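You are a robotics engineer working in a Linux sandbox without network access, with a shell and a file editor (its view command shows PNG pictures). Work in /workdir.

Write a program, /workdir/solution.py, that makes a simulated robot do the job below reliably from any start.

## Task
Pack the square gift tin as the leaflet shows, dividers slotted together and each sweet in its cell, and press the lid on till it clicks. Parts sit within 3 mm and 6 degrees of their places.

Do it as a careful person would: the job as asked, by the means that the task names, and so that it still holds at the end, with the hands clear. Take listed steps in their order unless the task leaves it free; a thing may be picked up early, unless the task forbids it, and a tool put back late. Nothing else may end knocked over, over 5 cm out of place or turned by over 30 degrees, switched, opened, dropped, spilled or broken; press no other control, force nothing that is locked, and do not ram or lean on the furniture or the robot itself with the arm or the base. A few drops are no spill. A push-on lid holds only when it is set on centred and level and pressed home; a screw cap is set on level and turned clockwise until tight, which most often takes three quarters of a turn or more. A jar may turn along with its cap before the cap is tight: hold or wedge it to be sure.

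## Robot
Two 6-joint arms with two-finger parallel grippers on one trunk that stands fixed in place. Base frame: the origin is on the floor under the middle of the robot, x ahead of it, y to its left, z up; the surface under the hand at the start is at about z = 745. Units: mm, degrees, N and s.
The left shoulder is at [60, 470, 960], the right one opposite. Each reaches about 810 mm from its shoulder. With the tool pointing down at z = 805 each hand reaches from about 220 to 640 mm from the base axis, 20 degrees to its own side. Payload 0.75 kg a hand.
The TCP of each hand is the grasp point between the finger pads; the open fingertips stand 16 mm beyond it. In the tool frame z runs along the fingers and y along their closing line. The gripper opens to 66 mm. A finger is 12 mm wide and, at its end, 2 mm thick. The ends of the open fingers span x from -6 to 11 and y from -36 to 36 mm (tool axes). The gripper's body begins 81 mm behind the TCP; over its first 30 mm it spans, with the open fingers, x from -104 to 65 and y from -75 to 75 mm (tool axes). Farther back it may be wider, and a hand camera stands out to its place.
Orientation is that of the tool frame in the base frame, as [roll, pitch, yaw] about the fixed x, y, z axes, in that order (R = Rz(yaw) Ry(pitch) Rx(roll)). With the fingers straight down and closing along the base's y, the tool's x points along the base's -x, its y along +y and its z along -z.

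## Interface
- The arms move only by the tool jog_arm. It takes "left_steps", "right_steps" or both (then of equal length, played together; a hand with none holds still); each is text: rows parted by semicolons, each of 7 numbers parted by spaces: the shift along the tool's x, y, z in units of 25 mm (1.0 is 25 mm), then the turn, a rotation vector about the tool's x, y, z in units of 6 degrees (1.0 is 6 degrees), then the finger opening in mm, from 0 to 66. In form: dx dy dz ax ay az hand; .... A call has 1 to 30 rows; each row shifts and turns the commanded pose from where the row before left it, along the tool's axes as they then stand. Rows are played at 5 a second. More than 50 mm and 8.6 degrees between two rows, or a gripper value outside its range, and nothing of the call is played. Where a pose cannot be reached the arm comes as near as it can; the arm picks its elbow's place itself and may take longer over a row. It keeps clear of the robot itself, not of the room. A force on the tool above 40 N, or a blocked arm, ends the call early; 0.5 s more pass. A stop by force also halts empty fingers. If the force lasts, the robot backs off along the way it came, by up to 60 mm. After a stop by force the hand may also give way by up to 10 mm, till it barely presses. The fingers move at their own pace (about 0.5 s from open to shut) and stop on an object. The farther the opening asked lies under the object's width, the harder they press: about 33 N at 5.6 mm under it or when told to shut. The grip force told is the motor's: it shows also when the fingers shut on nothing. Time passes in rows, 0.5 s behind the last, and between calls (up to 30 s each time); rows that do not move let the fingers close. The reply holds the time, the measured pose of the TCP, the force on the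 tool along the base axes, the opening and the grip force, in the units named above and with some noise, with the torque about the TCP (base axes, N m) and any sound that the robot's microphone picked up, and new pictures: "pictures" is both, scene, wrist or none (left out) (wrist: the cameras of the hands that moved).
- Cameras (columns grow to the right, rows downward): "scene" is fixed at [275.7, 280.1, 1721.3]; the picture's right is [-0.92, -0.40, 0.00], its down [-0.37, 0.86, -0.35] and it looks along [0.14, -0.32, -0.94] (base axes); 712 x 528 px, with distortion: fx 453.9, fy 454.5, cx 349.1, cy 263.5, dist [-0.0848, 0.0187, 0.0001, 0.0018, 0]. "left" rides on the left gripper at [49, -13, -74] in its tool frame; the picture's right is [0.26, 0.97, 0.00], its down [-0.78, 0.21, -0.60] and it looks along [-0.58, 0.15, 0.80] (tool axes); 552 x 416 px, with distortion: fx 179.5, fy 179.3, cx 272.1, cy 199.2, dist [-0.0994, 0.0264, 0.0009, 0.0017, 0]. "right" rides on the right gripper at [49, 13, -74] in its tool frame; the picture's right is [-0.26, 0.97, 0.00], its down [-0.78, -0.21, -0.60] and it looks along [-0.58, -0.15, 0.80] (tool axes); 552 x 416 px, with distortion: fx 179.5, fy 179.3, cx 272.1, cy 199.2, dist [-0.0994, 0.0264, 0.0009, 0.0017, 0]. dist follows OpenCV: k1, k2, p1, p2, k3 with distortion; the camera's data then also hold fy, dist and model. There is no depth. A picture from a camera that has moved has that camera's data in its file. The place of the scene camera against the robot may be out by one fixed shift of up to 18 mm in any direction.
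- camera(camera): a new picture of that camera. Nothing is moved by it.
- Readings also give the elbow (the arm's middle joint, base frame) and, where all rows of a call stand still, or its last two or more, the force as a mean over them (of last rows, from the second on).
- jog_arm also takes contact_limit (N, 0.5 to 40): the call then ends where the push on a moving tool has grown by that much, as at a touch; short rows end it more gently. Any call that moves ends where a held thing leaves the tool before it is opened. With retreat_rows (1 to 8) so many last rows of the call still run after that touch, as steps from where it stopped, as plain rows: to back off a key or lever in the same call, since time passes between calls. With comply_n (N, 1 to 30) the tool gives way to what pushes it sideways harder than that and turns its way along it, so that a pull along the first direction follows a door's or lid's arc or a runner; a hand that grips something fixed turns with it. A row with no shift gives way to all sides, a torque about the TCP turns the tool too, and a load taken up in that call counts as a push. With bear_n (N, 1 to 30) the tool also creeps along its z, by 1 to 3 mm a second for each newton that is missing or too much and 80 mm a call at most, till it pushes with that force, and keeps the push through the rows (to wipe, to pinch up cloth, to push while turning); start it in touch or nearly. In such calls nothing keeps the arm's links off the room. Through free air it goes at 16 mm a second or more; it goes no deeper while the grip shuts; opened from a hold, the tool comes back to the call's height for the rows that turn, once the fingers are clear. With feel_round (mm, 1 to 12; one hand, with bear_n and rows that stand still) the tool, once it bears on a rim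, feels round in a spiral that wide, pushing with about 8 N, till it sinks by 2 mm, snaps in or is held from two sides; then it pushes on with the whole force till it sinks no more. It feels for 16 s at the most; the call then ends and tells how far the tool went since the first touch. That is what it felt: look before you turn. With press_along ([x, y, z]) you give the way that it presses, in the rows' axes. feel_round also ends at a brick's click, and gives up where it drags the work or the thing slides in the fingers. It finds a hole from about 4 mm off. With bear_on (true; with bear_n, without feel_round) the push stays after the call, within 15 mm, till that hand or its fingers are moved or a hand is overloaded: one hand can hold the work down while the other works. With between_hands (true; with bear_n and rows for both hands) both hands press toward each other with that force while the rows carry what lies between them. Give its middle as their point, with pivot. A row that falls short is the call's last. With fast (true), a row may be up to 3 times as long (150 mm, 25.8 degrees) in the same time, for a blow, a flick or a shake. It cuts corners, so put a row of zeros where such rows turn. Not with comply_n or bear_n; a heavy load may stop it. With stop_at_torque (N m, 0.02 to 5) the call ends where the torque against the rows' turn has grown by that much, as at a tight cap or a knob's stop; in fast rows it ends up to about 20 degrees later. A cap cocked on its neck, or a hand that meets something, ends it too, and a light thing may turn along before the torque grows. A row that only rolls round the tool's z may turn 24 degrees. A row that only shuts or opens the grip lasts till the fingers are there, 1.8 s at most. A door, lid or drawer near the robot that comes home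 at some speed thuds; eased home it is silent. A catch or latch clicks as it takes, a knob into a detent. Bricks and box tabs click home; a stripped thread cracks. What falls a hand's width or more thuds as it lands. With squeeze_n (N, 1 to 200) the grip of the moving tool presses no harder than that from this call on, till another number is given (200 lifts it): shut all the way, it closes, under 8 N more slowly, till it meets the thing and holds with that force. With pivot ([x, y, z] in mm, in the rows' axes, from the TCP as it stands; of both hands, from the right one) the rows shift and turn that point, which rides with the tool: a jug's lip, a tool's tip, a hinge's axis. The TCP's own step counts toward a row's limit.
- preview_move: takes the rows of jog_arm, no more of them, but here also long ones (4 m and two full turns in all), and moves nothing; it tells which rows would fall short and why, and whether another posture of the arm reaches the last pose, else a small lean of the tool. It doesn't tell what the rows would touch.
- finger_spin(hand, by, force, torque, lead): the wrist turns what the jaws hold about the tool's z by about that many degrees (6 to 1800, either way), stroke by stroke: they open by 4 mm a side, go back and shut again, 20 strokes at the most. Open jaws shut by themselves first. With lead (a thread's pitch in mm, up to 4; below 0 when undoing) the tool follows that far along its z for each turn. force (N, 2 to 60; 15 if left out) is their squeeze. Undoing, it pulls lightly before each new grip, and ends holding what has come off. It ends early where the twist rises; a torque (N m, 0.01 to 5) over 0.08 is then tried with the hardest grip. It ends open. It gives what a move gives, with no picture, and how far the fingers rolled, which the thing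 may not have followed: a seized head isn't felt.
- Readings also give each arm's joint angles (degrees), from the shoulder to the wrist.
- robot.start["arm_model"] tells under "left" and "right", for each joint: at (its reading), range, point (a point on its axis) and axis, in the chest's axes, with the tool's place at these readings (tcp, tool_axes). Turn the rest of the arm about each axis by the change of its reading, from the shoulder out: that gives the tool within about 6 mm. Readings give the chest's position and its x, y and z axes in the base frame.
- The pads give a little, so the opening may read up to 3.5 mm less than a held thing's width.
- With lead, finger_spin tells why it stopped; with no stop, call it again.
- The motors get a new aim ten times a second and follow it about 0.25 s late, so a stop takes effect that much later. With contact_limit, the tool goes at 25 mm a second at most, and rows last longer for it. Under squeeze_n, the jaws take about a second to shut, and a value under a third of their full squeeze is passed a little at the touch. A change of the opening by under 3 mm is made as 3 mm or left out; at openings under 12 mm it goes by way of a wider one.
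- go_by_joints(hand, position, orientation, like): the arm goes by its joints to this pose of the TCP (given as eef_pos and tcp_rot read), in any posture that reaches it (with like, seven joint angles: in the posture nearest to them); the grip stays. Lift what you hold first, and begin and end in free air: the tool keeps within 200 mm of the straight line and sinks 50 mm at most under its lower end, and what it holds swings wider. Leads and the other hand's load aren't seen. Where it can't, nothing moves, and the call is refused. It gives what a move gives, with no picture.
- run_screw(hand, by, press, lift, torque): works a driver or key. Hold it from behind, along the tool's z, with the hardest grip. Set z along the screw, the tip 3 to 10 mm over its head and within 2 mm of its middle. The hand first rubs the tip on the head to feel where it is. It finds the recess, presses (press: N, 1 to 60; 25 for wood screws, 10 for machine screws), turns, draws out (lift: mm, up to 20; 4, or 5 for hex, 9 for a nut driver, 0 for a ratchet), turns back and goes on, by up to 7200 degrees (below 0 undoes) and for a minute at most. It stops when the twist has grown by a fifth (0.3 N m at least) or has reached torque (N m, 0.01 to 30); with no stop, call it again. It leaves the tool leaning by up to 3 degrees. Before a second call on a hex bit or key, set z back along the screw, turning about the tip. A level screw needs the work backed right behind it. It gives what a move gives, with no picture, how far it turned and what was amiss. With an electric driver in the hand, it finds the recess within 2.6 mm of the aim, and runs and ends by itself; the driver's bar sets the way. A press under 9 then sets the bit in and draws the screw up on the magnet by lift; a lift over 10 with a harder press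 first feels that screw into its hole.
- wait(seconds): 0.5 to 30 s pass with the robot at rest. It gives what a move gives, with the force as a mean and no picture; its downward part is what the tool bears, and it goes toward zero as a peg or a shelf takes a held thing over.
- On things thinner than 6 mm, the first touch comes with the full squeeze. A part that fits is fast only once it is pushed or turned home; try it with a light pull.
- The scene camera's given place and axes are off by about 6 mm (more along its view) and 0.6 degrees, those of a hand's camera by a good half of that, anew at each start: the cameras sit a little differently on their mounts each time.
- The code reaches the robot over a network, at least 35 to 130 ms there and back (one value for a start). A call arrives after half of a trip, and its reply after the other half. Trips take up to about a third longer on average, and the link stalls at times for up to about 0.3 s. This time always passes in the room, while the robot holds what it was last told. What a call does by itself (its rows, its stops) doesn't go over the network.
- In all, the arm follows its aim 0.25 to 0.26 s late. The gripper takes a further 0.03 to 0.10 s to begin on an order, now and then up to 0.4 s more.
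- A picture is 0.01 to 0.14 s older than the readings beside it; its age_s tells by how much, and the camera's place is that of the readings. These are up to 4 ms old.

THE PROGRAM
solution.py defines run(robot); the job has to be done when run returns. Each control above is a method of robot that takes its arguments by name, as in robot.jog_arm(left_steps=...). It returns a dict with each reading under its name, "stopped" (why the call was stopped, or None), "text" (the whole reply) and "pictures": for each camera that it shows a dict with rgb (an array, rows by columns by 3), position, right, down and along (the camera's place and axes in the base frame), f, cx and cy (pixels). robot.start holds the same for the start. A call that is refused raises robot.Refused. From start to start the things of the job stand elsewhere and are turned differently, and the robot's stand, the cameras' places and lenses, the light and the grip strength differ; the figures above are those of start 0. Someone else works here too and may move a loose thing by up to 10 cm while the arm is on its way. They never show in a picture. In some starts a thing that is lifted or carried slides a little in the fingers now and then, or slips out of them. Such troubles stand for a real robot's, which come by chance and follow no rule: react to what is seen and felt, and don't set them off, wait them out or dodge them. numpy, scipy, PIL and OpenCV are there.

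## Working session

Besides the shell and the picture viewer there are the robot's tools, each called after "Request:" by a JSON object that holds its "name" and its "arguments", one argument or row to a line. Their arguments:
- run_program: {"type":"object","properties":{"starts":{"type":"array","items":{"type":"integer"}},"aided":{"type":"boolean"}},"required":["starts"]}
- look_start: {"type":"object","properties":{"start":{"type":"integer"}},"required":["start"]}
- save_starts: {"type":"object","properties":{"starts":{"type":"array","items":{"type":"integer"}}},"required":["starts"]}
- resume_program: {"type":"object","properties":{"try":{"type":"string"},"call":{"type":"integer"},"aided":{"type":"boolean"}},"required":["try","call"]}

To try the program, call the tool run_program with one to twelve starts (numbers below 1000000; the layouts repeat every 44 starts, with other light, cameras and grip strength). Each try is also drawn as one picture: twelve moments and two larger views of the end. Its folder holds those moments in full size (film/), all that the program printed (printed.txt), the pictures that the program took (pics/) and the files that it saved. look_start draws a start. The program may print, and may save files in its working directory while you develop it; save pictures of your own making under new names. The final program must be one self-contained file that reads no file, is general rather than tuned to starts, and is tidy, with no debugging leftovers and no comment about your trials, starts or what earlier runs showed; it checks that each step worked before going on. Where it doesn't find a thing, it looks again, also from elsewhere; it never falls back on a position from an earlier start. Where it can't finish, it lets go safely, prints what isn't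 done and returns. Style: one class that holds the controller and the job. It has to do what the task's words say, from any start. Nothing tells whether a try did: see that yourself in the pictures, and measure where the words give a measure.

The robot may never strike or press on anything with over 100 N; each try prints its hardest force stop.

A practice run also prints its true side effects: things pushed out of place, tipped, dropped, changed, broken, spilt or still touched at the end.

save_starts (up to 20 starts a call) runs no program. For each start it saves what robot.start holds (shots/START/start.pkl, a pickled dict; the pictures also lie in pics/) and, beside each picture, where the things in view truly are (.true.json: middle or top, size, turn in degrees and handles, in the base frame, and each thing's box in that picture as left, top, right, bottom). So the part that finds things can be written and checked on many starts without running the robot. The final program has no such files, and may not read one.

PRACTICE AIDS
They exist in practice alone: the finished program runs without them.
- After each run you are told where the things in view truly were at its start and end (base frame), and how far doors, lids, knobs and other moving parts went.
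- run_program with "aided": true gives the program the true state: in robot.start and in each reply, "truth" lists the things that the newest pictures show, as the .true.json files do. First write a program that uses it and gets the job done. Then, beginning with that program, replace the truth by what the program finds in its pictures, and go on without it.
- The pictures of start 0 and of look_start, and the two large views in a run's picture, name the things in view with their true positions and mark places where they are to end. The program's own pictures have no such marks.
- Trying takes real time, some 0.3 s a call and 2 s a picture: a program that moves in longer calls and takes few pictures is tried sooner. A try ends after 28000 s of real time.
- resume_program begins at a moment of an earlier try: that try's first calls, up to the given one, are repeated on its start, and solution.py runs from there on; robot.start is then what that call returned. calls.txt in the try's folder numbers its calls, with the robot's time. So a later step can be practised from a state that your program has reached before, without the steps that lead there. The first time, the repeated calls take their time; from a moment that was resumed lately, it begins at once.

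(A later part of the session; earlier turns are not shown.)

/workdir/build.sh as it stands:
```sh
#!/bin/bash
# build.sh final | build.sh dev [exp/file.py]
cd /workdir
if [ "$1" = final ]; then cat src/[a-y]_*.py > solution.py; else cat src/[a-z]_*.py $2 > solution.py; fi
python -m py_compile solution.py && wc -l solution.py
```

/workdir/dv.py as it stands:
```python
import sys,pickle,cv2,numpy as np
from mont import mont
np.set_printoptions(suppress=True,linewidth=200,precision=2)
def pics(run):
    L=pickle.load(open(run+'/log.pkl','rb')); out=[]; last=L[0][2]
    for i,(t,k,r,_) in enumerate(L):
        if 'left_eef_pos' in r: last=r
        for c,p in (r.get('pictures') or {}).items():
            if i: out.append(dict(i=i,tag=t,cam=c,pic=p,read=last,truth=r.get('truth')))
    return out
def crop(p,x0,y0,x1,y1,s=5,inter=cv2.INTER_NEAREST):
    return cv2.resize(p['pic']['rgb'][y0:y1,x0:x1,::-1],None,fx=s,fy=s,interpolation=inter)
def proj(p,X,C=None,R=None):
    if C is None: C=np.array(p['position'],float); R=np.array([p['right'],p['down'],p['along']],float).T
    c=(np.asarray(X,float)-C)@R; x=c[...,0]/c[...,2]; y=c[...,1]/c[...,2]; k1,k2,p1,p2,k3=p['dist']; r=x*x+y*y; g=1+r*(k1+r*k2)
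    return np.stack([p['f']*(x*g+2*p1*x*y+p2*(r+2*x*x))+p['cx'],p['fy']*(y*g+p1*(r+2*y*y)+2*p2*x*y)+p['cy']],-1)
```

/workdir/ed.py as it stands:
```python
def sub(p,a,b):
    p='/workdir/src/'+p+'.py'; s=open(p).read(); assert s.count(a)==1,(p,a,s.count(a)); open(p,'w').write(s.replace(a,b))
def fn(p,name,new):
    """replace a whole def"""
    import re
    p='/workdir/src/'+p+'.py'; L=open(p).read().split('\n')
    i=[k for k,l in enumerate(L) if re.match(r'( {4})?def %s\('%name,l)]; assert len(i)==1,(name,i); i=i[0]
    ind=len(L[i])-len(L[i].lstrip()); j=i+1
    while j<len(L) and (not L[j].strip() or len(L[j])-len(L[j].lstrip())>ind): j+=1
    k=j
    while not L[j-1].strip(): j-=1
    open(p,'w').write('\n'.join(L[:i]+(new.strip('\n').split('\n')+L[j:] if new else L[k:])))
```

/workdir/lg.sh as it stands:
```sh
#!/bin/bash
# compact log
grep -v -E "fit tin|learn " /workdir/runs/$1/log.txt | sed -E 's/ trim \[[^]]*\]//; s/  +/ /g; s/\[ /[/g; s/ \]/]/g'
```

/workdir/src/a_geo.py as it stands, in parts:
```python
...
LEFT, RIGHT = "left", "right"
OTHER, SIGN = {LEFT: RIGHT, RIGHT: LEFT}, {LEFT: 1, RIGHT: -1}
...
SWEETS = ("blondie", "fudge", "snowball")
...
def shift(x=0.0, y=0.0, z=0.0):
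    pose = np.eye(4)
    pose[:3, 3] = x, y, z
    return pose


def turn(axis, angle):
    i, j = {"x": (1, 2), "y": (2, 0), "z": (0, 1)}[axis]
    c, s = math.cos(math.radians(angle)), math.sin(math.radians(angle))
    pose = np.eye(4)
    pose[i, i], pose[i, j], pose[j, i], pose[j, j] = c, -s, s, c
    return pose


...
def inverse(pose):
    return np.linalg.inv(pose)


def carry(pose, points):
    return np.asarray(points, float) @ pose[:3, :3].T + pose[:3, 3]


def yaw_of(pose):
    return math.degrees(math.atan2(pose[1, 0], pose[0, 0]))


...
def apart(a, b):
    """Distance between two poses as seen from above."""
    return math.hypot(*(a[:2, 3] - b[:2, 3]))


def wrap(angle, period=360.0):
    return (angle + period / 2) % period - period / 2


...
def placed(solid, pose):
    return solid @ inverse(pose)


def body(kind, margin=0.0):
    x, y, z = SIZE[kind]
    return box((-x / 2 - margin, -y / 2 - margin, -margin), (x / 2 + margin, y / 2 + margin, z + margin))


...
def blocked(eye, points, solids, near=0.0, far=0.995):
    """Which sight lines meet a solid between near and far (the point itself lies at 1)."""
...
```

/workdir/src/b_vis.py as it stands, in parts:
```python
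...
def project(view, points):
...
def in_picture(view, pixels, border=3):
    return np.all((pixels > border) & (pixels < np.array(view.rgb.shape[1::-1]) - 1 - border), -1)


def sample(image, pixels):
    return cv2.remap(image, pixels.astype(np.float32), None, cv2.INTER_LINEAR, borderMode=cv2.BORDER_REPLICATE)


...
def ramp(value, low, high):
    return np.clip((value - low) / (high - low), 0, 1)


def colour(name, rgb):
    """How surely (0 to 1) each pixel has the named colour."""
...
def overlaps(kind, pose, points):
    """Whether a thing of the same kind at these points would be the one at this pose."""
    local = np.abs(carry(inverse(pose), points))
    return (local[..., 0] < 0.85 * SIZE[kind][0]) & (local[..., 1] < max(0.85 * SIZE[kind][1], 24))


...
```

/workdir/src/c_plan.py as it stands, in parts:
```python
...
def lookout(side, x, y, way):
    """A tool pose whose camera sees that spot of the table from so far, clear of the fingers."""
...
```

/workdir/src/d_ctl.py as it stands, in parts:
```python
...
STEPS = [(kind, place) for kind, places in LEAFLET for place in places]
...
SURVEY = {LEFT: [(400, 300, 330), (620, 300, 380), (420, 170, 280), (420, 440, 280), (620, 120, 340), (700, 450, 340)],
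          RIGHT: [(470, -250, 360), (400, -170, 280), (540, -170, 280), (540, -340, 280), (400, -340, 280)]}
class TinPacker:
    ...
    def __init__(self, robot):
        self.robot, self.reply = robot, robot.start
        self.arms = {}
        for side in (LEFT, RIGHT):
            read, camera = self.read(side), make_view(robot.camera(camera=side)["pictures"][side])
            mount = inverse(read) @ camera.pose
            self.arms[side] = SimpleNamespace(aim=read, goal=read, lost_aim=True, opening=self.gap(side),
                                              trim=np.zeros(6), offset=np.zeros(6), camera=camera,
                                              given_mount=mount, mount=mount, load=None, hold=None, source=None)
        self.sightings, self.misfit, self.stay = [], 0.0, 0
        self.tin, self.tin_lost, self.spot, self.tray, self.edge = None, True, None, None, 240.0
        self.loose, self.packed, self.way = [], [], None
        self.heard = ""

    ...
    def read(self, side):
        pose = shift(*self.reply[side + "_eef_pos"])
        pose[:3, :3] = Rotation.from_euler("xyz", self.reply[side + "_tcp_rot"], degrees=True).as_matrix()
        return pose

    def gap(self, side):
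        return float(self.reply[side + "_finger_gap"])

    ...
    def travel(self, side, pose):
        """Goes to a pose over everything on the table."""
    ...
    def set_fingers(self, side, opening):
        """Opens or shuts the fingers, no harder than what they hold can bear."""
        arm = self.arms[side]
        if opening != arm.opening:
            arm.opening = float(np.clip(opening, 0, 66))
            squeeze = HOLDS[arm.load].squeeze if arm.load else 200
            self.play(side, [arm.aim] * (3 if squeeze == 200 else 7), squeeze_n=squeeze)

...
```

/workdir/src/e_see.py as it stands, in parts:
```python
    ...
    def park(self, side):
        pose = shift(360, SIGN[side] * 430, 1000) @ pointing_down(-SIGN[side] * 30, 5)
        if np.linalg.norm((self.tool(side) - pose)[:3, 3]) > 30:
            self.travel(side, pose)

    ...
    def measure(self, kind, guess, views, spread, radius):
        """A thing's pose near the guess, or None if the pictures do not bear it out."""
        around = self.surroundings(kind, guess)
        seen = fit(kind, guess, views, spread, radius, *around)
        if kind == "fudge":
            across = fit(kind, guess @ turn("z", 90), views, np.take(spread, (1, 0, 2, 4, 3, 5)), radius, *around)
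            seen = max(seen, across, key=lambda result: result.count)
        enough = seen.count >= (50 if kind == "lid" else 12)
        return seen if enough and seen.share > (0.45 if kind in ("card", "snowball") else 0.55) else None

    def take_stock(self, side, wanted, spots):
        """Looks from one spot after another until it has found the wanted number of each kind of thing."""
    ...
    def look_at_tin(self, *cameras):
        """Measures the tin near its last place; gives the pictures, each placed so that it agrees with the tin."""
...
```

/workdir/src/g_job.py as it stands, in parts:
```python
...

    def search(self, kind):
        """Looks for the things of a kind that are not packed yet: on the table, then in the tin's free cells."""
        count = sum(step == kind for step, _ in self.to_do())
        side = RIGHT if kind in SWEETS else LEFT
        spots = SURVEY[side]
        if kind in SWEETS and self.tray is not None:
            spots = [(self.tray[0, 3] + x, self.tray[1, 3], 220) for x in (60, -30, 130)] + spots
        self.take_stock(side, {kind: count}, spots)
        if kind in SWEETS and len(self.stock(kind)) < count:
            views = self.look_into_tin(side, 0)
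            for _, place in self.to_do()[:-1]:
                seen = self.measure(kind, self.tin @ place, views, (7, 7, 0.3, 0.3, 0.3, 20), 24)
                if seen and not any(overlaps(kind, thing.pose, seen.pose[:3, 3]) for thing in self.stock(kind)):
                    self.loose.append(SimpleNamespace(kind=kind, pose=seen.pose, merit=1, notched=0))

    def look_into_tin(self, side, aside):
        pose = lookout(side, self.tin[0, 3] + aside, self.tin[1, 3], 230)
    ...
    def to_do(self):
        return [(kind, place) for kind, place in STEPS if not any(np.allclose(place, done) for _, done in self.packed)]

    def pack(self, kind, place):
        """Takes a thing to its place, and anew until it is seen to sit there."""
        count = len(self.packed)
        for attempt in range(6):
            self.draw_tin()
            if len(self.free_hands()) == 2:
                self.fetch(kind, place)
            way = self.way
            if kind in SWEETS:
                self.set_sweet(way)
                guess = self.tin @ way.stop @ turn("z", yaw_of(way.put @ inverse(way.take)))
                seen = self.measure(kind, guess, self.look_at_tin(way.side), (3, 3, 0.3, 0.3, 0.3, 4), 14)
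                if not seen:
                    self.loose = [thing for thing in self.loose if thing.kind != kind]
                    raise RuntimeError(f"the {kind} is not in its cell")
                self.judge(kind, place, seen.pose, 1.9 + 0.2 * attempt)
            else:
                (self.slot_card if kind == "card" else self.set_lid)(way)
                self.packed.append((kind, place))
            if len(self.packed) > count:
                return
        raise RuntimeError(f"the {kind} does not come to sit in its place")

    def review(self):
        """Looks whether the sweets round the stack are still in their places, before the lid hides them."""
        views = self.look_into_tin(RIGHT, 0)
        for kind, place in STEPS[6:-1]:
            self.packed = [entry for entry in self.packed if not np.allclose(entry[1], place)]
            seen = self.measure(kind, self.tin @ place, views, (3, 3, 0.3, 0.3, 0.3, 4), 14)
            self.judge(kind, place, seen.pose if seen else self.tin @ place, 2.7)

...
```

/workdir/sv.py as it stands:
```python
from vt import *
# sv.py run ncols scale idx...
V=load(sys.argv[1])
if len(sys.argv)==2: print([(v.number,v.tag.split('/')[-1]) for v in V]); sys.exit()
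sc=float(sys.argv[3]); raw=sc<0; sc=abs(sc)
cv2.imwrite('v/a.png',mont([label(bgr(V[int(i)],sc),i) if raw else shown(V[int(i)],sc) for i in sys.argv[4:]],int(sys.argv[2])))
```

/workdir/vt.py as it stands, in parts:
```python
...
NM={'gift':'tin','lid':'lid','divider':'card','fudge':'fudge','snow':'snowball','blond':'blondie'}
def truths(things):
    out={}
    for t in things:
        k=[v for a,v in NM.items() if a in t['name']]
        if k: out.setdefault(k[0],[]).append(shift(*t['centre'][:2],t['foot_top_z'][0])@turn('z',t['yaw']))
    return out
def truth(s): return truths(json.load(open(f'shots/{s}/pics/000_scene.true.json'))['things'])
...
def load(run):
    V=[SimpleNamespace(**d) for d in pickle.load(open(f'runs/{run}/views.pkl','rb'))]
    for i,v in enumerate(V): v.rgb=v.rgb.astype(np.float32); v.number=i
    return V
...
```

```bash
cd /workdir && cat > /tmp/e.py <<'E'
from ed import *
sub('e_see','''        enough = seen.count >= (50 if kind == "lid" else 12)
        return seen if enough and seen.share > (0.45 if kind in ("card", "snowball") else 0.55) else None''','''        count, share = (50, 0.6) if kind == "lid" else (12, 0.45)
        return seen if seen.count >= count and seen.share > share else None''')
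fn('g_job','search','''    def search(self, kind):
        """Looks for the things of a kind that are not packed yet: in the tin's free cells, then on the table."""
        side, found = RIGHT if kind in SWEETS else LEFT, []
        spots = SURVEY[side]
        if kind in SWEETS:
            spots = [(self.tray[0, 3] + x, self.tray[1, 3], 220) for x in (60, -30, 130)] + spots
            views = self.look_into_tin(side)
            for _, place in self.to_do()[:-1]:
                seen = self.measure(kind, self.tin @ place, views, (7, 7, 0.3, 0.3, 0.3, 20), 24)
                if seen and seen.share > 0.6 and not any(overlaps(kind, pose, seen.pose[:3, 3]) for pose in found):
                    found.append(seen.pose)
        missing = sum(step == kind for step, _ in self.to_do()) - len(found)
        if missing > 0:
            self.take_stock(side, {kind: missing}, spots)
        self.loose += [SimpleNamespace(kind=kind, pose=pose, merit=1, notched=0) for pose in found]
''')
fn('g_job','look_into_tin','''    def look_into_tin(self, side):
        pose = lookout(side, *self.tin[:2, 3], 230)
        if pose is None:
            raise RuntimeError(f"the {side} camera cannot look into the tin")
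        self.park(OTHER[side])
        self.set_fingers(side, 48)
        self.travel(side, pose)
        return self.look_at_tin(side)
''')
sub('g_job','self.look_into_tin(RIGHT, 0)','self.look_into_tin(RIGHT)')
sub('g_job','''        if kind in SWEETS:
            spots = [(self.tray[0, 3] + x, self.tray[1, 3], 220) for x in (60, -30, 130)] + spots
''','''        if kind in SWEETS and self.tray is not None:
            spots = [(self.tray[0, 3] + x, self.tray[1, 3], 220) for x in (60, -30, 130)] + spots
        if kind in SWEETS:
''')
E
PYTHONPATH=. python /tmp/e.py && ./build.sh dev && nproc && free -g && python - <<'E'
from vt import *
V=load('016_start0'); print(V[-1].truth[:3])
E
```

```text
1601 solution.py
2
               total        used        free      shared  buff/cache   available
Mem:               3           0           3           0           0           3
Swap:              0           0           0
[{'name': 'square gift tin', 'centre': [387.0, -19.0, 772.0], 'size': [186.0, 186.0, 54.0], 'yaw': -11.0, 'tilt': 0, 'foot_top_z': [745.0, 799.0]}, {'name': 'card divider', 'centre': [392.0, 11.0, 763.0], 'size': [179.0, 2.0, 28.0], 'yaw': -11.0, 'tilt': 0, 'foot_top_z': [749.0, 777.0]}, {'name': 'card divider', 'centre': [380.0, -48.0, 763.0], 'size': [179.0, 2.0, 28.0], 'yaw': -11.0, 'tilt': 0, 'foot_top_z': [749.0, 777.0]}]
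```

Request:
{"name": "run_program", "arguments": {
  "starts": [2,3,4,5,7,8,9,10],
  "aided": true
}}

```text
start 2: the program ran to its end; ended at 1186 s after 650 calls; force stops 0; side effects: none; picture: runs/020_start2/film.png
truly, at the start (base frame, mm): square gift tin middle [470.0, 125.0, 772.0], turned -92.0 degrees; card divider middle [346.0, 359.0, 767.0], turned -106.0 degrees; card divider middle [384.0, 347.0, 767.0], turned -106.0 degrees; card divider middle [423.0, 336.0, 767.0], turned -106.0 degrees; card divider middle [461.0, 325.0, 767.0], turned -106.0 degrees; pecan fudge square middle [331.0, -105.0, 762.0], turned -78.0 degrees; pecan fudge square middle [421.0, -172.0, 762.0], turned -71.0 degrees; pecan fudge square middle [452.0, -64.0, 762.0], turned -64.0 degrees; pecan fudge square middle [490.0, -178.0, 762.0], turned -78.0 degrees; snowball cookie middle [350.0, -162.0, 765.0], turned -71.0 degrees; snowball cookie middle [400.0, -111.0, 765.0], turned -64.0 degrees; snowball cookie middle [471.0, -121.0, 765.0], turned -78.0 degrees; snowball cookie middle [542.0, -131.0, 765.0], turned -71.0 degrees; blondie square middle [369.0, -219.0, 758.0], turned -64.0 degrees; blondie square middle [521.0, -70.0, 758.0], turned -78.0 degrees; square tin lid middle [698.0, 428.0, 767.0], turned -160.0 degrees
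truly, at the end (base frame, mm): square gift tin middle [315.0, 88.0, 772.0], turned -90.0 degrees; square tin lid middle [315.0, 88.0, 808.0], turned -180.0 degrees; divider holder middle [401.0, 342.0, 753.0], turned -107.0 degrees; green gumdrop middle [362.0, 656.0, 770.0], turned -90.0 degrees; lollipop middle [482.0, 662.0, 781.0], turned -90.0 degrees; red gumdrop middle [422.0, 656.0, 770.0], turned -90.0 degrees; lollipop middle [547.0, 662.0, 781.0], turned -90.0 degrees; yellow gumdrop middle [392.0, 704.0, 770.0], turned -90.0 degrees; candy board middle [462.0, 680.0, 754.0], turned -90.0 degrees; peppermint stick middle [514.0, 705.0, 768.0], turned -90.0 degrees; oblong serving dish middle [441.0, -131.0, 750.0], turned -71.0 degrees; green tree cookie middle [452.0, 800.0, 788.0], turned -90.0 degrees
#464 the right arm stopped: stopped in row 7 (right hand): the held thing left the tool
The tin is packed and its lid has clicked.
calls 650 sim 1186 real 1335

start 3: the program ran to its end; ended at 25 s after 35 calls; force stops 0; side effects: none; picture: runs/020_start3/film.png
truly, at the start (base frame, mm): square gift tin middle [491.0, 98.0, 772.0], turned 36.0 degrees; card divider middle [335.0, 415.0, 767.0], turned -119.0 degrees; card divider middle [370.0, 396.0, 767.0], turned -119.0 degrees; card divider middle [405.0, 376.0, 767.0], turned -119.0 degrees; card divider middle [440.0, 357.0, 767.0], turned -119.0 degrees; pecan fudge square middle [373.0, -200.0, 762.0], turned -79.0 degrees; pecan fudge square middle [463.0, -267.0, 762.0], turned -72.0 degrees; pecan fudge square middle [495.0, -160.0, 762.0], turned -65.0 degrees; pecan fudge square middle [532.0, -274.0, 762.0], turned -79.0 degrees; snowball cookie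 middle [392.0, -257.0, 765.0], turned -72.0 degrees; snowball cookie middle [443.0, -206.0, 765.0], turned -65.0 degrees; snowball cookie middle [514.0, -217.0, 765.0], turned -79.0 degrees; snowball cookie middle [584.0, -228.0, 765.0], turned -72.0 degrees; blondie square middle [410.0, -314.0, 758.0], turned -65.0 degrees; blondie square middle [565.0, -167.0, 758.0], turned -79.0 degrees; square tin lid middle [656.0, 379.0, 767.0], turned 165.0 degrees
truly, at the end (base frame, mm): square gift tin middle [491.0, 98.0, 772.0], turned 36.0 degrees; card divider middle [335.0, 415.0, 767.0], turned -119.0 degrees; card divider middle [370.0, 396.0, 767.0], turned -119.0 degrees; card divider middle [405.0, 376.0, 767.0], turned -119.0 degrees; card divider middle [440.0, 357.0, 767.0], turned -119.0 degrees; pecan fudge square middle [373.0, -200.0, 762.0], turned -79.0 degrees; pecan fudge square middle [463.0, -267.0, 762.0], turned -72.0 degrees; pecan fudge square middle [495.0, -160.0, 762.0], turned -65.0 degrees; pecan fudge square middle [532.0, -274.0, 762.0], turned -79.0 degrees; snowball cookie middle [392.0, -257.0, 765.0], turned -72.0 degrees; snowball cookie middle [443.0, -206.0, 765.0], turned -65.0 degrees; snowball cookie middle [514.0, -217.0, 765.0], turned -79.0 degrees; snowball cookie middle [584.0, -228.0, 765.0], turned -72.0 degrees; blondie square middle [410.0, -314.0, 758.0], turned -65.0 degrees; blondie square middle [565.0, -167.0, 758.0], turned -79.0 degrees; square tin lid middle [656.0, 379.0, 767.0], turned 165.0 degrees
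#4 66.1 is not a number from 0 to 66
#7 66.1 is not a number from 0 to 66
#10 66.1 is not a number from 0 to 66
#13 66.1 is not a number from 0 to 66
#16 66.1 is not a number from 0 to 66
#19 66.1 is not a number from 0 to 66
Not done: card, card, card, card, blondie, blondie, fudge, fudge, fudge, fudge, snowball, snowball, snowball, snowball, lid (66.1 is not a number from 0 to 66).
#23 66.1 is not a number from 0 to 66
#25 66.1 is not a number from 0 to 66
#27 66.1 is not a number from 0 to 66
#29 66.1 is not a number from 0 to 66
#31 66.1 is not a number from 0 to 66
#33 66.1 is not a number from 0 to 66
The hands are not clear (66.1 is not a number from 0 to 66).
calls 35 sim 24 real 32

start 4: the program ran to its end; ended at 1202 s after 674 calls; force stops 0; side effects: none; picture: runs/020_start4/film.png
truly, at the start (base frame, mm): square gift tin middle [474.0, 56.0, 772.0], turned 1.0 degrees; card divider middle [402.0, 268.0, 767.0], turned -80.0 degrees; card divider middle [442.0, 275.0, 767.0], turned -80.0 degrees; card divider middle [481.0, 282.0, 767.0], turned -80.0 degrees; card divider middle [520.0, 289.0, 767.0], turned -80.0 degrees; pecan fudge square middle [449.0, -123.0, 762.0], turned -112.0 degrees; pecan fudge square middle [487.0, -229.0, 762.0], turned -105.0 degrees; pecan fudge square middle [572.0, -156.0, 762.0], turned -98.0 degrees; pecan fudge square middle [541.0, -272.0, 762.0], turned -112.0 degrees; snowball cookie middle [433.0, -181.0, 765.0], turned -105.0 degrees; snowball cookie middle [503.0, -167.0, 765.0], turned -98.0 degrees; snowball cookie middle [557.0, -214.0, 765.0], turned -112.0 degrees; snowball cookie middle [610.0, -262.0, 765.0], turned -105.0 degrees; blondie square middle [418.0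, -239.0, 758.0], turned -98.0 degrees; blondie square middle [627.0, -200.0, 758.0], turned -112.0 degrees; square tin lid middle [661.0, 310.0, 767.0], turned -93.0 degrees
truly, at the end (base frame, mm): square gift tin middle [414.0, 49.0, 772.0], turned 2.0 degrees; square tin lid middle [414.0, 49.0, 808.0], turned -88.0 degrees; green gumdrop middle [462.0, 556.0, 770.0], turned -90.0 degrees; divider holder middle [459.0, 279.0, 753.0], turned -80.0 degrees; red gumdrop middle [522.0, 556.0, 770.0], turned -90.0 degrees; yellow gumdrop middle [492.0, 604.0, 770.0], turned -90.0 degrees; lollipop middle [582.0, 562.0, 781.0], turned -90.0 degrees; candy board middle [562.0, 580.0, 754.0], turned -90.0 degrees; oblong serving dish middle [526.0, -206.0, 750.0], turned -105.0 degrees; lollipop middle [647.0, 562.0, 781.0], turned -90.0 degrees; green tree cookie middle [502.0, 700.0, 788.0], turned -90.0 degrees; peppermint stick middle [614.0, 605.0, 768.0], turned -90.0 degrees; green tree cookie middle [552.0, 700.0, 788.0], turned -90.0 degrees; white tree cookie middle [602.0, 700.0, 796.0], turned -90.0 degrees; short slotted holder middle [577.0, 700.0, 753.0], turned -90.0 degrees
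#629 the lid is not where it was
The tin is packed and its lid has clicked.
calls 674 sim 1202 real 1462

start 5: the program ran to its end; ended at 501 s after 256 calls; force stops 0; side effects: none; picture: runs/020_start5/film.png
truly, at the start (base frame, mm): square gift tin middle [454.0, 76.0, 772.0], turned -14.0 degrees; card divider middle [281.0, 309.0, 767.0], turned -84.0 degrees; card divider middle [320.0, 314.0, 767.0], turned -84.0 degrees; card divider middle [360.0, 318.0, 767.0], turned -84.0 degrees; card divider middle [400.0, 323.0, 767.0], turned -84.0 degrees; pecan fudge square middle [407.0, -132.0, 762.0], turned -111.0 degrees; pecan fudge square middle [447.0, -237.0, 762.0], turned -104.0 degrees; pecan fudge square middle [531.0, -163.0, 762.0], turned -97.0 degrees; pecan fudge square middle [502.0, -280.0, 762.0], turned -111.0 degrees; snowball cookie middle [393.0, -191.0, 765.0], turned -104.0 degrees; snowball cookie middle [462.0, -175.0, 765.0], turned -97.0 degrees; snowball cookie middle [517.0, -221.0, 765.0], turned -111.0 degrees; snowball cookie middle [571.0, -268.0, 765.0], turned -104.0 degrees; blondie square middle [378.0, -249.0, 758.0], turned -97.0 degrees; blondie square middle [587.0, -206.0, 758.0], turned -111.0 degrees; square tin lid middle [550.0, 316.0, 767.0], turned -90.0 degrees
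truly, at the end (base frame, mm): square gift tin middle [320.0, 140.0, 772.0], turned 17.0 degrees; card divider middle [276.0, 338.0, 767.0], turned -83.0 degrees; card divider middle [312.0, 169.0, 763.0], turned 17.0 degrees; card divider middle [357.0, 340.0, 767.0], turned -84.0 degrees; card divider middle [399.0, 323.0, 767.0], turned -84.0 degrees; pecan fudge square middle [407.0, -132.0, 762.0], turned -111.0 degrees; pecan fudge square middle [447.0, -237.0, 762.0], turned -104.0 degrees; pecan fudge square middle [531.0, -163.0, 762.0], turned -97.0 degrees; pecan fudge square middle [502.0, -280.0, 762.0], turned -111.0 degrees; snowball cookie middle [393.0, -191.0, 765.0], turned -104.0 degrees; snowball cookie middle [462.0, -175.0, 765.0], turned -97.0 degrees; snowball cookie middle [517.0, -221.0, 765.0], turned -111.0 degrees; snowball cookie middle [571.0, -268.0, 765.0], turned -104.0 degrees; blondie square middle [378.0, -249.0, 758.0], turned -97.0 degrees; blondie square middle [587.0, -206.0, 758.0], turned -111.0 degrees; square tin lid middle [550.0, 316.0, 767.0], turned -90.0 degrees
#174 the card does not show in the fingers
#190 the card does not show in the fingers
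#208 the card does not show in the fingers
#227 the card does not show in the fingers
#233 the card does not show in the fingers
#238 the card does not show in the fingers
Not done: card, card, card, blondie, blondie, fudge, fudge, fudge, fudge, snowball, snowball, snowball, snowball, lid (the card does not show in the fingers).
calls 256 sim 501 real 632

start 7: the program ran to its end; ended at 1283 s after 702 calls; force stops 0; side effects: none; picture: runs/020_start7/film.png
truly, at the start (base frame, mm): square gift tin middle [522.0, 40.0, 772.0], turned -80.0 degrees; card divider middle [312.0, 281.0, 767.0], turned -101.0 degrees; card divider middle [351.0, 273.0, 767.0], turned -101.0 degrees; card divider middle [390.0, 266.0, 767.0], turned -101.0 degrees; card divider middle [429.0, 258.0, 767.0], turned -101.0 degrees; pecan fudge square middle [397.0, -217.0, 762.0], turned -94.0 degrees; pecan fudge square middle [465.0, -306.0, 762.0], turned -87.0 degrees; pecan fudge square middle [525.0, -212.0, 762.0], turned -80.0 degrees; pecan fudge square middle [530.0, -332.0, 762.0], turned -94.0 degrees; snowball cookie middle [400.0, -277.0, 765.0], turned -87.0 degrees; snowball cookie middle [462.0, -242.0, 765.0], turned -80.0 degrees; snowball cookie middle [528.0, -272.0, 765.0], turned -94.0 degrees; snowball cookie middle [593.0, -301.0, 765.0], turned -87.0 degrees; blondie square middle [402.0, -337.0, 758.0], turned -80.0 degrees; blondie square middle [590.0, -237.0, 758.0], turned -94.0 degrees; square tin lid middle [595.0, 323.0, 767.0], turned -80.0 degrees
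truly, at the end (base frame, mm): square gift tin middle [338.0, 1.0, 772.0], turned -87.0 degrees; card divider middle [308.0, -1.0, 763.0], turned -87.0 degrees; card divider middle [368.0, 3.0, 763.0], turned -87.0 degrees; card divider middle [337.0, 31.0, 763.0], turned 4.0 degrees; card divider middle [339.0, -29.0, 763.0], turned 4.0 degrees; pecan fudge square middle [282.0, -63.0, 762.0], turned -86.0 degrees; pecan fudge square middle [400.0, -54.0, 762.0], turned -85.0 degrees; pecan fudge square middle [394.0, 64.0, 762.0], turned -87.0 degrees; pecan fudge square middle [274.0, 58.0, 762.0], turned -87.0 degrees; snowball cookie middle [340.0, -59.0, 765.0], turned -25.0 degrees; snowball cookie middle [279.0, -1.0, 765.0], turned -108.0 degrees; snowball cookie middle [397.0, 5.0, 765.0], turned -123.0 degrees; snowball cookie middle [335.0, 60.0, 765.0], turned -12.0 degrees; blondie square middle [338.0, 2.0, 776.0], turned 2.0 degrees; square tin lid middle [596.0, 322.0, 767.0], turned -80.0 degrees; green gumdrop middle [362.0, 556.0, 770.0], turned -90.0 degrees
#573 the lid does not go over the rim
#594 the lid does not go over the rim
#613 the lid does not go over the rim
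#632 the lid does not go over the rim
#651 the lid does not go over the rim
#670 the lid does not go over the rim
Not done: lid (the lid does not go over the rim).
calls 702 sim 1283 real 1518

start 8: the program ran to its end; ended at 663 s after 353 calls; force stops 0; side effects: none; picture: runs/020_start8/film.png
truly, at the start (base frame, mm): square gift tin middle [504.0, 65.0, 772.0], turned -84.0 degrees; card divider middle [306.0, 340.0, 767.0], turned -101.0 degrees; card divider middle [345.0, 333.0, 767.0], turned -101.0 degrees; card divider middle [384.0, 325.0, 767.0], turned -101.0 degrees; card divider middle [424.0, 318.0, 767.0], turned -101.0 degrees; pecan fudge square middle [402.0, -165.0, 762.0], turned -106.0 degrees; pecan fudge square middle [451.0, -266.0, 762.0], turned -99.0 degrees; pecan fudge square middle [528.0, -184.0, 762.0], turned -92.0 degrees; pecan fudge square middle [510.0, -303.0, 762.0], turned -106.0 degrees; snowball cookie middle [393.0, -225.0, 765.0], turned -99.0 degrees; snowball cookie middle [461.0, -202.0, 765.0], turned -92.0 degrees; snowball cookie middle [519.0, -244.0, 765.0], turned -106.0 degrees; snowball cookie middle [578.0, -285.0, 765.0], turned -99.0 degrees; blondie square middle [384.0, -284.0, 758.0], turned -92.0 degrees; blondie square middle [587.0, -221.0, 758.0], turned -106.0 degrees; square tin lid middle [645.0, 407.0, 767.0], turned -90.0 degrees
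truly, at the end (base frame, mm): square gift tin middle [337.0, -11.0, 772.0], turned -88.0 degrees; card divider middle [367.0, -11.0, 763.0], turned -88.0 degrees; card divider middle [307.0, -13.0, 763.0], turned -88.0 degrees; card divider middle [336.0, 18.0, 763.0], turned 2.0 degrees; card divider middle [338.0, -42.0, 763.0], turned 2.0 degrees; pecan fudge square middle [402.0, -165.0, 762.0], turned -106.0 degrees; pecan fudge square middle [451.0, -266.0, 762.0], turned -99.0 degrees; pecan fudge square middle [528.0, -184.0, 762.0], turned -92.0 degrees; pecan fudge square middle [510.0, -303.0, 762.0], turned -106.0 degrees; snowball cookie middle [393.0, -225.0, 765.0], turned -99.0 degrees; snowball cookie middle [461.0, -202.0, 765.0], turned -92.0 degrees; snowball cookie middle [519.0, -244.0, 765.0], turned -106.0 degrees; snowball cookie middle [578.0, -285.0, 765.0], turned -99.0 degrees; blondie square middle [339.0, -13.0, 776.0], turned 1.0 degrees; blondie square middle [336.0, -12.0, 758.0], turned 2.0 degrees; square tin lid middle [645.0, 407.0, 767.0], turned -90.0 degrees
#257 the blondie is not where it was
#328 the blondie does not show in the fingers
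#331 the blondie does not show in the fingers
#334 the blondie does not show in the fingers
#337 the blondie does not show in the fingers
#340 the blondie does not show in the fingers
#343 the blondie does not show in the fingers
Not done: blondie, fudge, fudge, fudge, fudge, snowball, snowball, snowball, snowball, lid (the blondie does not show in the fingers).
calls 353 sim 662 real 801

start 9: the program ran to its end; ended at 23 s after 30 calls; force stops 0; side effects: none; picture: runs/020_start9/film.png
truly, at the start (base frame, mm): square gift tin middle [427.0, -123.0, 772.0], turned -91.0 degrees; card divider middle [287.0, 194.0, 767.0], turned -87.0 degrees; card divider middle [327.0, 196.0, 767.0], turned -87.0 degrees; card divider middle [367.0, 198.0, 767.0], turned -87.0 degrees; card divider middle [407.0, 201.0, 767.0], turned -87.0 degrees; pecan fudge square middle [410.0, -321.0, 762.0], turned -92.0 degrees; pecan fudge square middle [482.0, -407.0, 762.0], turned -85.0 degrees; pecan fudge square middle [537.0, -310.0, 762.0], turned -78.0 degrees; pecan fudge square middle [548.0, -429.0, 762.0], turned -92.0 degrees; snowball cookie middle [415.0, -381.0, 765.0], turned -85.0 degrees; snowball cookie middle [476.0, -343.0, 765.0], turned -78.0 degrees; snowball cookie middle [543.0, -369.0, 765.0], turned -92.0 degrees; snowball cookie middle [609.0, -396.0, 765.0], turned -85.0 degrees; blondie square middle [420.0, -440.0, 758.0], turned -78.0 degrees; blondie square middle [604.0, -332.0, 758.0], turned -92.0 degrees; square tin lid middle [543.0, 119.0, 767.0], turned -88.0 degrees
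truly, at the end (base frame, mm): square gift tin middle [427.0, -123.0, 772.0], turned -91.0 degrees; card divider middle [287.0, 194.0, 767.0], turned -87.0 degrees; card divider middle [327.0, 196.0, 767.0], turned -87.0 degrees; card divider middle [367.0, 198.0, 767.0], turned -87.0 degrees; card divider middle [407.0, 201.0, 767.0], turned -87.0 degrees; pecan fudge square middle [410.0, -321.0, 762.0], turned -92.0 degrees; pecan fudge square middle [482.0, -407.0, 762.0], turned -85.0 degrees; pecan fudge square middle [537.0, -310.0, 762.0], turned -78.0 degrees; pecan fudge square middle [548.0, -429.0, 762.0], turned -92.0 degrees; snowball cookie middle [415.0, -381.0, 765.0], turned -85.0 degrees; snowball cookie middle [476.0, -343.0, 765.0], turned -78.0 degrees; snowball cookie middle [543.0, -369.0, 765.0], turned -92.0 degrees; snowball cookie middle [609.0, -396.0, 765.0], turned -85.0 degrees; blondie square middle [420.0, -440.0, 758.0], turned -78.0 degrees; blondie square middle [604.0, -332.0, 758.0], turned -92.0 degrees; square tin lid middle [543.0, 119.0, 767.0], turned -88.0 degrees
#4 66.1 is not a number from 0 to 66
#7 66.1 is not a number from 0 to 66
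#9 66.1 is not a number from 0 to 66
#11 66.1 is not a number from 0 to 66
#13 66.1 is not a number from 0 to 66
#15 66.1 is not a number from 0 to 66
Not done: card, card, card, card, blondie, blondie, fudge, fudge, fudge, fudge, snowball, snowball, snowball, snowball, lid (66.1 is not a number from 0 to 66).
#18 66.1 is not a number from 0 to 66
#20 66.1 is not a number from 0 to 66
#22 66.1 is not a number from 0 to 66
#24 66.1 is not a number from 0 to 66
#26 66.1 is not a number from 0 to 66
#28 66.1 is not a number from 0 to 66
The hands are not clear (66.1 is not a number from 0 to 66).
calls 30 sim 23 real 21

start 10: the program ran to its end; ended at 1183 s after 695 calls; force stops 0; side effects: none; picture: runs/020_start10/film.png
truly, at the start (base frame, mm): square gift tin middle [550.0, 34.0, 772.0], turned -63.0 degrees; card divider middle [396.0, 319.0, 767.0], turned -93.0 degrees; card divider middle [436.0, 317.0, 767.0], turned -93.0 degrees; card divider middle [476.0, 314.0, 767.0], turned -93.0 degrees; card divider middle [515.0, 312.0, 767.0], turned -93.0 degrees; pecan fudge square middle [485.0, -197.0, 762.0], turned -94.0 degrees; pecan fudge square middle [553.0, -286.0, 762.0], turned -87.0 degrees; pecan fudge square middle [613.0, -192.0, 762.0], turned -80.0 degrees; pecan fudge square middle [618.0, -311.0, 762.0], turned -94.0 degrees; snowball cookie middle [487.0, -257.0, 765.0], turned -87.0 degrees; snowball cookie middle [550.0, -222.0, 765.0], turned -80.0 degrees; snowball cookie middle [615.0, -252.0, 765.0], turned -94.0 degrees; snowball cookie middle [681.0, -281.0, 765.0], turned -87.0 degrees; blondie square middle [490.0, -317.0, 758.0], turned -80.0 degrees; blondie square middle [678.0, -217.0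, 758.0], turned -94.0 degrees; square tin lid middle [651.0, 330.0, 767.0], turned -94.0 degrees
truly, at the end (base frame, mm): square gift tin middle [405.0, 29.0, 772.0], turned -91.0 degrees; square tin lid middle [405.0, 29.0, 808.0], turned -91.0 degrees; green gumdrop middle [462.0, 556.0, 770.0], turned -90.0 degrees; divider holder middle [455.0, 316.0, 753.0], turned -94.0 degrees; red gumdrop middle [522.0, 556.0, 770.0], turned -90.0 degrees; yellow gumdrop middle [492.0, 604.0, 770.0], turned -90.0 degrees; lollipop middle [582.0, 562.0, 781.0], turned -90.0 degrees; candy board middle [562.0, 580.0, 754.0], turned -90.0 degrees; lollipop middle [647.0, 562.0, 781.0], turned -90.0 degrees; green tree cookie middle [502.0, 700.0, 788.0], turned -90.0 degrees; peppermint stick middle [614.0, 605.0, 768.0], turned -90.0 degrees; oblong serving dish middle [583.0, -253.0, 750.0], turned -87.0 degrees; green tree cookie middle [552.0, 700.0, 788.0], turned -90.0 degrees; white tree cookie middle [602.0, 700.0, 796.0], turned -90.0 degrees; short slotted holder middle [577.0, 700.0, 753.0], turned -90.0 degrees
#357 the fudge is not where it was
The tin is packed and its lid has clicked.
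calls 695 sim 1182 real 1350
```

```bash
cd /workdir && python - <<'E'
from ed import *
sub('d_ctl','opening=self.gap(side),','opening=min(self.gap(side), 66),')
E
cat > ev.py <<'E'
from vt import *
exec(open('src/c_plan.py').read()); exec(open('src/d_ctl.py').read().split('class ')[0])
import glob
for r in sorted(glob.glob('runs/%s*/views.pkl'%sys.argv[1]),key=lambda r:int(r.split('start')[1].split('/')[0])):
    V=pickle.load(open(r,'rb')); res={}
    for v in V:
        if not v['truth']: continue
        T=truths(v['truth'])
        if 'tin' not in T: continue
        tin=T['tin'][0]
        for t in v['truth']:
            k=[b for a,b in NM.items() if a in t['name'] and 'holder' not in t['name']]
            if not k or k[0]=='tin': continue
            k=k[0]; p=inverse(tin)@shift(*t['centre'][:2],t['foot_top_z'][0])@turn('z',t['yaw'])
            for i,(kk,pl) in enumerate(STEPS):
                if kk==k and np.linalg.norm((p-pl)[:3,3])<8: res[i]=(np.linalg.norm((p-pl)[:3,3]),0 if k=='snowball' else abs(wrap(yaw_of(p)-yaw_of(pl),180 if k in('fudge','card') else 90)),t['tilt'])
    print(r.split('/')[1],' '.join('%s%.1f%s%s'%(STEPS[i][0][0],d,'/%d'%a if a>1 else '','t%d'%t if t else '') for i,(d,a,t) in sorted(res.items())))
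E
python ev.py 020; ./lg.sh 020_start5 | sed -n '/SNAP 1[45]/,$p' | cut -c1-150 | head -48
```

```text
020_start2 c0.0 c0.0 c0.0t177 c0.0t180 b0.0 b2.2 f1.4 f1.0 f1.0 f1.4 s1.4 s1.0 s2.0 s1.0 l1.8
020_start3 
020_start4 c1.0 c0.1 c0.1t180 c0.1t180 b1.4 b1.0 f1.1 f1.1/2 f1.3 f1.3 s1.5 s1.5 s0.1 s1.0 l2.1
020_start5 c0.5
020_start7 c1.1 c0.4 c0.6t180 c0.4t180 b1.0 b1.0 f2.7/1 f1.2 f0.8 f1.0 s1.1 s1.3 s0.9 s1.5 l5.0t4
020_start8 c1.0 c1.0 c1.0t178 c1.0t180 b1.0 b2.0
020_start9 
020_start10 c0.5 c1.1 c1.1t180 c0.5t180 b2.0 b1.0 f1.0 f1.0 f1.5 f2.3 s0.0 s1.4 s1.0 s1.0 l1.8
SNAP 147 ('card', array([0., 30., 4.])) t 339
 PICK left card [286. 288.] [0. 30.] cost 1.6 lean 0 roll 0 0 yaw -84 turn 0
 #148 move r [360. -430. 1000.] miss [1.1 1.7 2.1] F [2.3, 0.7, 1.4] gap 0.0
 #149 fingers l (48,) {} 47.6 0.0
 #150 move l [339.1 51.9 845.] miss [0.1 -0.1 0.] F [-0.3, 1.2, -1.4] gap 47.6
 #151 move l [285.7 288.1 845.] miss [1.1 -2.1 1.] F [1.0, -0.8, -0.8] gap 47.6
 #152 move l [285.7 288.1 836.] miss [0.8 -1.5 -0.1] F [1.2, -1.4, -1.5] gap 47.6
 fit card [50] at [284.1 287.5 753.] 95.9 d [-0.5 1.7 0. 0. -0. 0.] n 45 0.68
 #154 fingers l (18.4,) {} 18.3 0.1
 #155 move l [284.1 287.5 788.] miss [0.9 -1.1 0.6] F [1.2, -0.6, 1.0] gap 18.3
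 fit card [51] at [284.1 287.5 753.] 95.9 d [0. 0. 0. 0. -0. -0.] n 34 0.59
 #157 move l [284.1 287.5 767.] miss [0.6 0.4 0.8] F [-0.6, 0.4, -1.2] gap 18.3
 #158 fingers l (0,) {} 1.2 33.2
 #158 fingers r (0,) {} 0.0 25.8
 #159 move r [357.5 -175.4 939.9] miss [1.9 -0.2 -0.5] F [0.8, 0.7, 0.2] gap 0.0
 #160 move l [284.6 288. 829.9] miss [0. 1.3 -0.1] F [-2.4, 0.9, -1.5] gap 1.2
 #161 move l [347.8 -6.5 830.] miss [-0.7 1.6 -0.3] F [1.3, -1.2, 0.4] gap 1.2
 fit card [52, 53] at [347.6 -4.6 813.1] 0.9 d [0. 0.3 -1.6 0.9 -1.3 -0.5] n 46 0.61
 follow card in tin [-5.92 27.05 68.29] [1.08 -1.49 179.18] tip [-0.08 -0.02 16.54]
 #164 move l [346.5 -7.6 817.2] miss [2.3 0.8 3.8] F [-1.1, 2.1, 0.1] gap 1.2
 #165 move l [346.5 -7.6 817.2] miss [2.1 -0.1 0.6] F [-0.1, 0.5, -0.2] gap 1.2
 #166 move l [346.5 -7.6 817.2] miss [1.8 0.1 0.5] F [-1.5, 2.3, -1.4] gap 1.2
 #167 move l [336.9 -7.9 815.1] miss [-0.3 0.4 -1.2] F [0.6, 0.9, -0.3] gap 1.2
 #169 move l [332.9 -8.3 814.8] miss [2.2 -0. -0.3] F [1.5, -1.6, 0.1] gap 1.2
 #171 move l [329.8 -8.2 815.1] miss [-1.6 0. -0.9] F [-2.1, 5.1, -0.8] gap 1.2
 fit card [57, 58] at [329.6 -8.3 799.9] 1.2 d [0.1 -0.1 2.3 0.5 3.7 -0.3] n 41 0.43
TROUBLE the card does not show in the fingers
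 #176 move l [328.3 -8.4 831.5] miss [-1. 1.5 -1.5] F [-0.1, 0.8, -1.2] gap 1.2
SNAP 176 ('card', array([0., 30., 4.])) t 385
 #176 fingers r (0,) {} 0.0 25.1
 #177 move r [357. -176.9 939.9] miss [0.1 -1.4 -0.5] F [-0.3, -1.2, -1.4] gap 0.0
 #178 move l [347.7 -7.7 831.3] miss [0.3 0.9 -3.1] F [4.9, -7.0, -0.2] gap 1.2
 fit card [59, 60] at [348.1 -6.5 811.8] 1.7 d [0. 0.3 0.2 0.1 3.9 -0.] n 43 0.59
 follow card in tin [-6.42 29.03 67.06] [-0.01 3.69 179.88] tip [-1.21 -0.25 16.32]
 #181 move l [345.4 -7.8 816.7] miss [0. -1.9 3.] F [1.2, -3.0, 1.5] gap 1.2
 #182 move l [345.4 -7.8 816.7] miss [0. 0.7 1.4] F [-0.9, 1.0, 0.4] gap 1.2
 #183 move l [335.8 -8.2 814.8] miss [0.6 1.1 -0.2] F [-1.9, 3.0, -1.3] gap 1.2
 #185 move l [331.9 -8.5 814.7] miss [1.8 0.2 0.2] F [1.1, -2.9, -0.4] gap 1.2
 #187 move l [328.7 -8.5 814.8] miss [1.3 -1.6 -0.2] F [0.8, 0.4, -0.6] gap 1.2
 fit card [64, 65] at [332.5 -9.9 799.9] 1.1 d [0.1 -0.2 1.6 0.7 3.4 -0.5] n 42 0.44
TROUBLE the card does not show in the fingers
 #192 move l [329.8 -10. 831.2] miss [-0.5 -1.1 -2.6] F [3.0, -6.8, 0.2] gap 1.2
SNAP 192 ('card', array([0., 30., 4.])) t 404
 #192 fingers r (0,) {} 0.0 25.4
 #193 move r [356.9 -177. 939.9] miss [1.2 -0.7 0.5] F [-2.3, -1.2, -0.9] gap 0.0
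 #194 move l [346.5 -8.3 831.1] miss [0.8 0.9 -0.3] F [-3.6, 6.2, -0.9] gap 1.2
 fit card [66, 67] at [348.4 -6.9 814.4] 1.4 d [-0. 0.2 -0.1 0.5 3.9 -0.3] n 47 0.59
 follow card in tin [-6.89 29.25 69.45] [0.58 4.18 179.86] tip [-2.32 -0.3 16.32]
```

```bash
cd /workdir && ./lg.sh 020_start5 | grep -E "stock|PICK|drew|fit card \[(2|3)[0-9]\]" | cut -c1-250; python sv.py 020_start5 3 0.9 50 51 52 53 57 58
```

```text
 stock [('blondie', [374.0, -252.0], 82, 1.0), ('blondie', [585.0, -210.0], 68, 0.98), ('fudge', [530.0, -166.0], 81, 0.99), ('fudge', [444.0, -240.0], 76, 0.98), ('fudge', [405.0, -135.0], 70, 0.98), ('fudge', [499.0, -283.0], 71, 0.96)]
 stock [('lid', [553.0, 314.0], -1, 0.76), ('card', [362.0, 317.0], 95, 0.78), ('card', [323.0, 314.0], 96, 0.57), ('card', [402.0, 319.0], 96, 0.42), ('card', [286.0, 288.0], 96, 0.28)]
 PICK left tin [453. 72.] [453. 72.] cost 0.9 lean 0 roll 0 0 yaw -104 turn 0
 drew tin [452.99 72.31] 75.9 -> [342.99 22.31] 90.0 edge 238.52626671275874
 PICK left card [323. 314.] [0. -30.] cost 0.9 lean 0 roll 0 0 yaw -84 turn 0
 fit card [35] at [322.3 312.7 751.9] 95.8 d [-1.6 0.8 -0.1 -0. -0. -0.4] n 74 0.99
 fit card [36] at [322.4 314.5 751.8] 95.9 d [1.8 -0.3 -0.1 -0.1 -0. 0.1] n 57 0.97
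 PICK left card [286. 288.] [0. 30.] cost 1.6 lean 0 roll 0 0 yaw -84 turn 0
```

View /workdir/v/a.png

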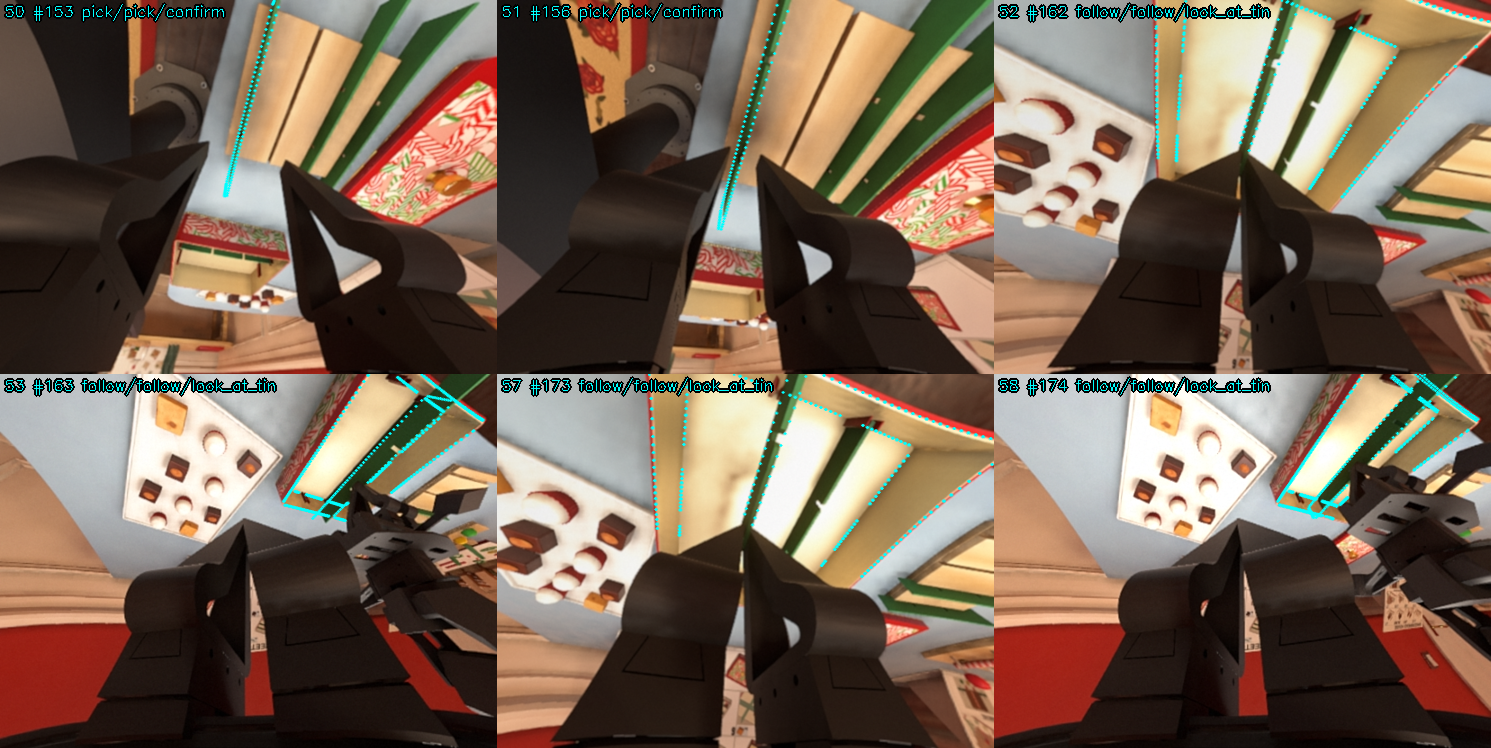

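```bash
cd /workdir && cat > t18.py <<'E'
from vt import *
exec(open('src/c_plan.py').read()); exec(open('src/d_ctl.py').read().split('class ')[0])
def lengthwise(views, card, solids, alike):
    world = carry(card, [(x, 0, 26) for x in range(-129, 130)])
    green = np.zeros(len(world))
    for view in views:
        eye, pixels = view.pose[:3, 3], project(view, world)
        seen = in_picture(view, pixels) & ~blocked(eye, world, [*view.hands, *solids]) & ~blocked(eye, world, alike, 0, 9)
        green += seen * (ramp(colour("green", sample(view.rgb, pixels[None])[0]),0,TH) - 0.5)
    shifts = np.arange(-40, 41)
    return shifts[np.argmax(np.convolve(green, np.ones(179), "valid") - 0.1 * np.abs(shifts))]
for run in sys.argv[1:]:
  V=load(run); out=[]
  for v in V:
    F=[f for f in v.fits if f[0]=='card']
    if not F or 'follow' in v.tag: continue
    C=[shift(*t['centre'][:2],753)@turn('z',t['yaw']) for t in v.truth if t['name']=='card divider']
    s=''
    for f in F:
        p=v.pose@f[1]; t=min(C,key=lambda c:apart(c,p)); e=carry(inverse(p),t[:3,3])
        if abs(e[1])>10 or abs(e[0])>45: continue
        al=[placed(body('card',1.5),shift(*(p-t)[:3,3])@c) for c in C if c is not t] if 'confirm' in v.tag else []
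        r=[]
        for TH in (0.4,1): r.append(lengthwise([v],p,[],al))
        sg=np.sign(p[1,0]); s+=' [%.0f: %.0f %.0f]'%(sg*e[0],sg*(e[0]-r[0]),sg*(e[0]-r[1]))
    out.append('%d%s%s'%(v.number,'c' if 'confirm' in v.tag else 's',s))
  print(run,' '.join(out))
E
python t18.py 020_start{2,4,5,7,8,10}
```

```text
020_start2 14s [5: 6 6] [4: 6 6] [3: 5 4] 16s [11: 11 10] [9: 9 8] 17s [8: 8 8] [7: 7 7] [6: 6 6] [-34: 6 6] 31c [5: 5 4] 32c [5: 5 5] 46c [5: 6 5] 47c [5: 8 7] 61c [6: 8 6] 62c [6: 10 9] 76c [5: 6 5] 77c [5: 9 8]
020_start4 16s [3: 2 2] [2: 1 2] [2: 2 2] 17s [0: 2 2] 18s [1: 1 1] [1: 1 1] [1: 1 1] [1: 1 1] 32c [0: 4 3] 33c [1: 6 5] 49c [1: 5 4] 50c [1: 5 5] 64c [1: 5 4] 65c [2: 8 7] 81c [2: 4 3] 82c [2: 7 6]
020_start5 16s [-0: 1 1] [21: 1 0] [1: 2 2] 18s [26: 8 7] 19s [2: 2 2] [5: 4 3] 35c [1: 3 1] 36c [-0: 6 5] 50c [22: 2 1] 51c [22: 3 2]
020_start7 15s [2: 1 1] [1: 1 1] [1: 0 0] [0: -1 -1] 30c [-1: 1 0] 31c [-2: 2 1] 47c [1: 2 1] 48c [0: 4 3] 62c [-0: 2 1] 63c [-1: 3 3] 77c [1: 3 2] 78c [-0: 4 3]
020_start8 16s [-3: -3 -3] [-6: -4 -4] [-4: -4 -4] [-10: -5 -5] 31c [-2: -2 -2] 32c [-3: -0 -0] 46c [-3: -1 -2] 47c [-3: -1 -1] 61c [-4: -4 -4] 62c [-5: -2 -3] 76c [-5: -3 -4] 77c [-5: -2 -2]
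020_start10 18s 19s [-3: -3 -2] 33c [-2: -1 -2] 34c [-3: 1 -0] 48c [-3: 1 -0] 49c [-3: 2 1] 63c [-4: -1 -2] 64c [-2: 2 2] 80c [-4: -1 -2] 81c [-4: 1 -0]
```

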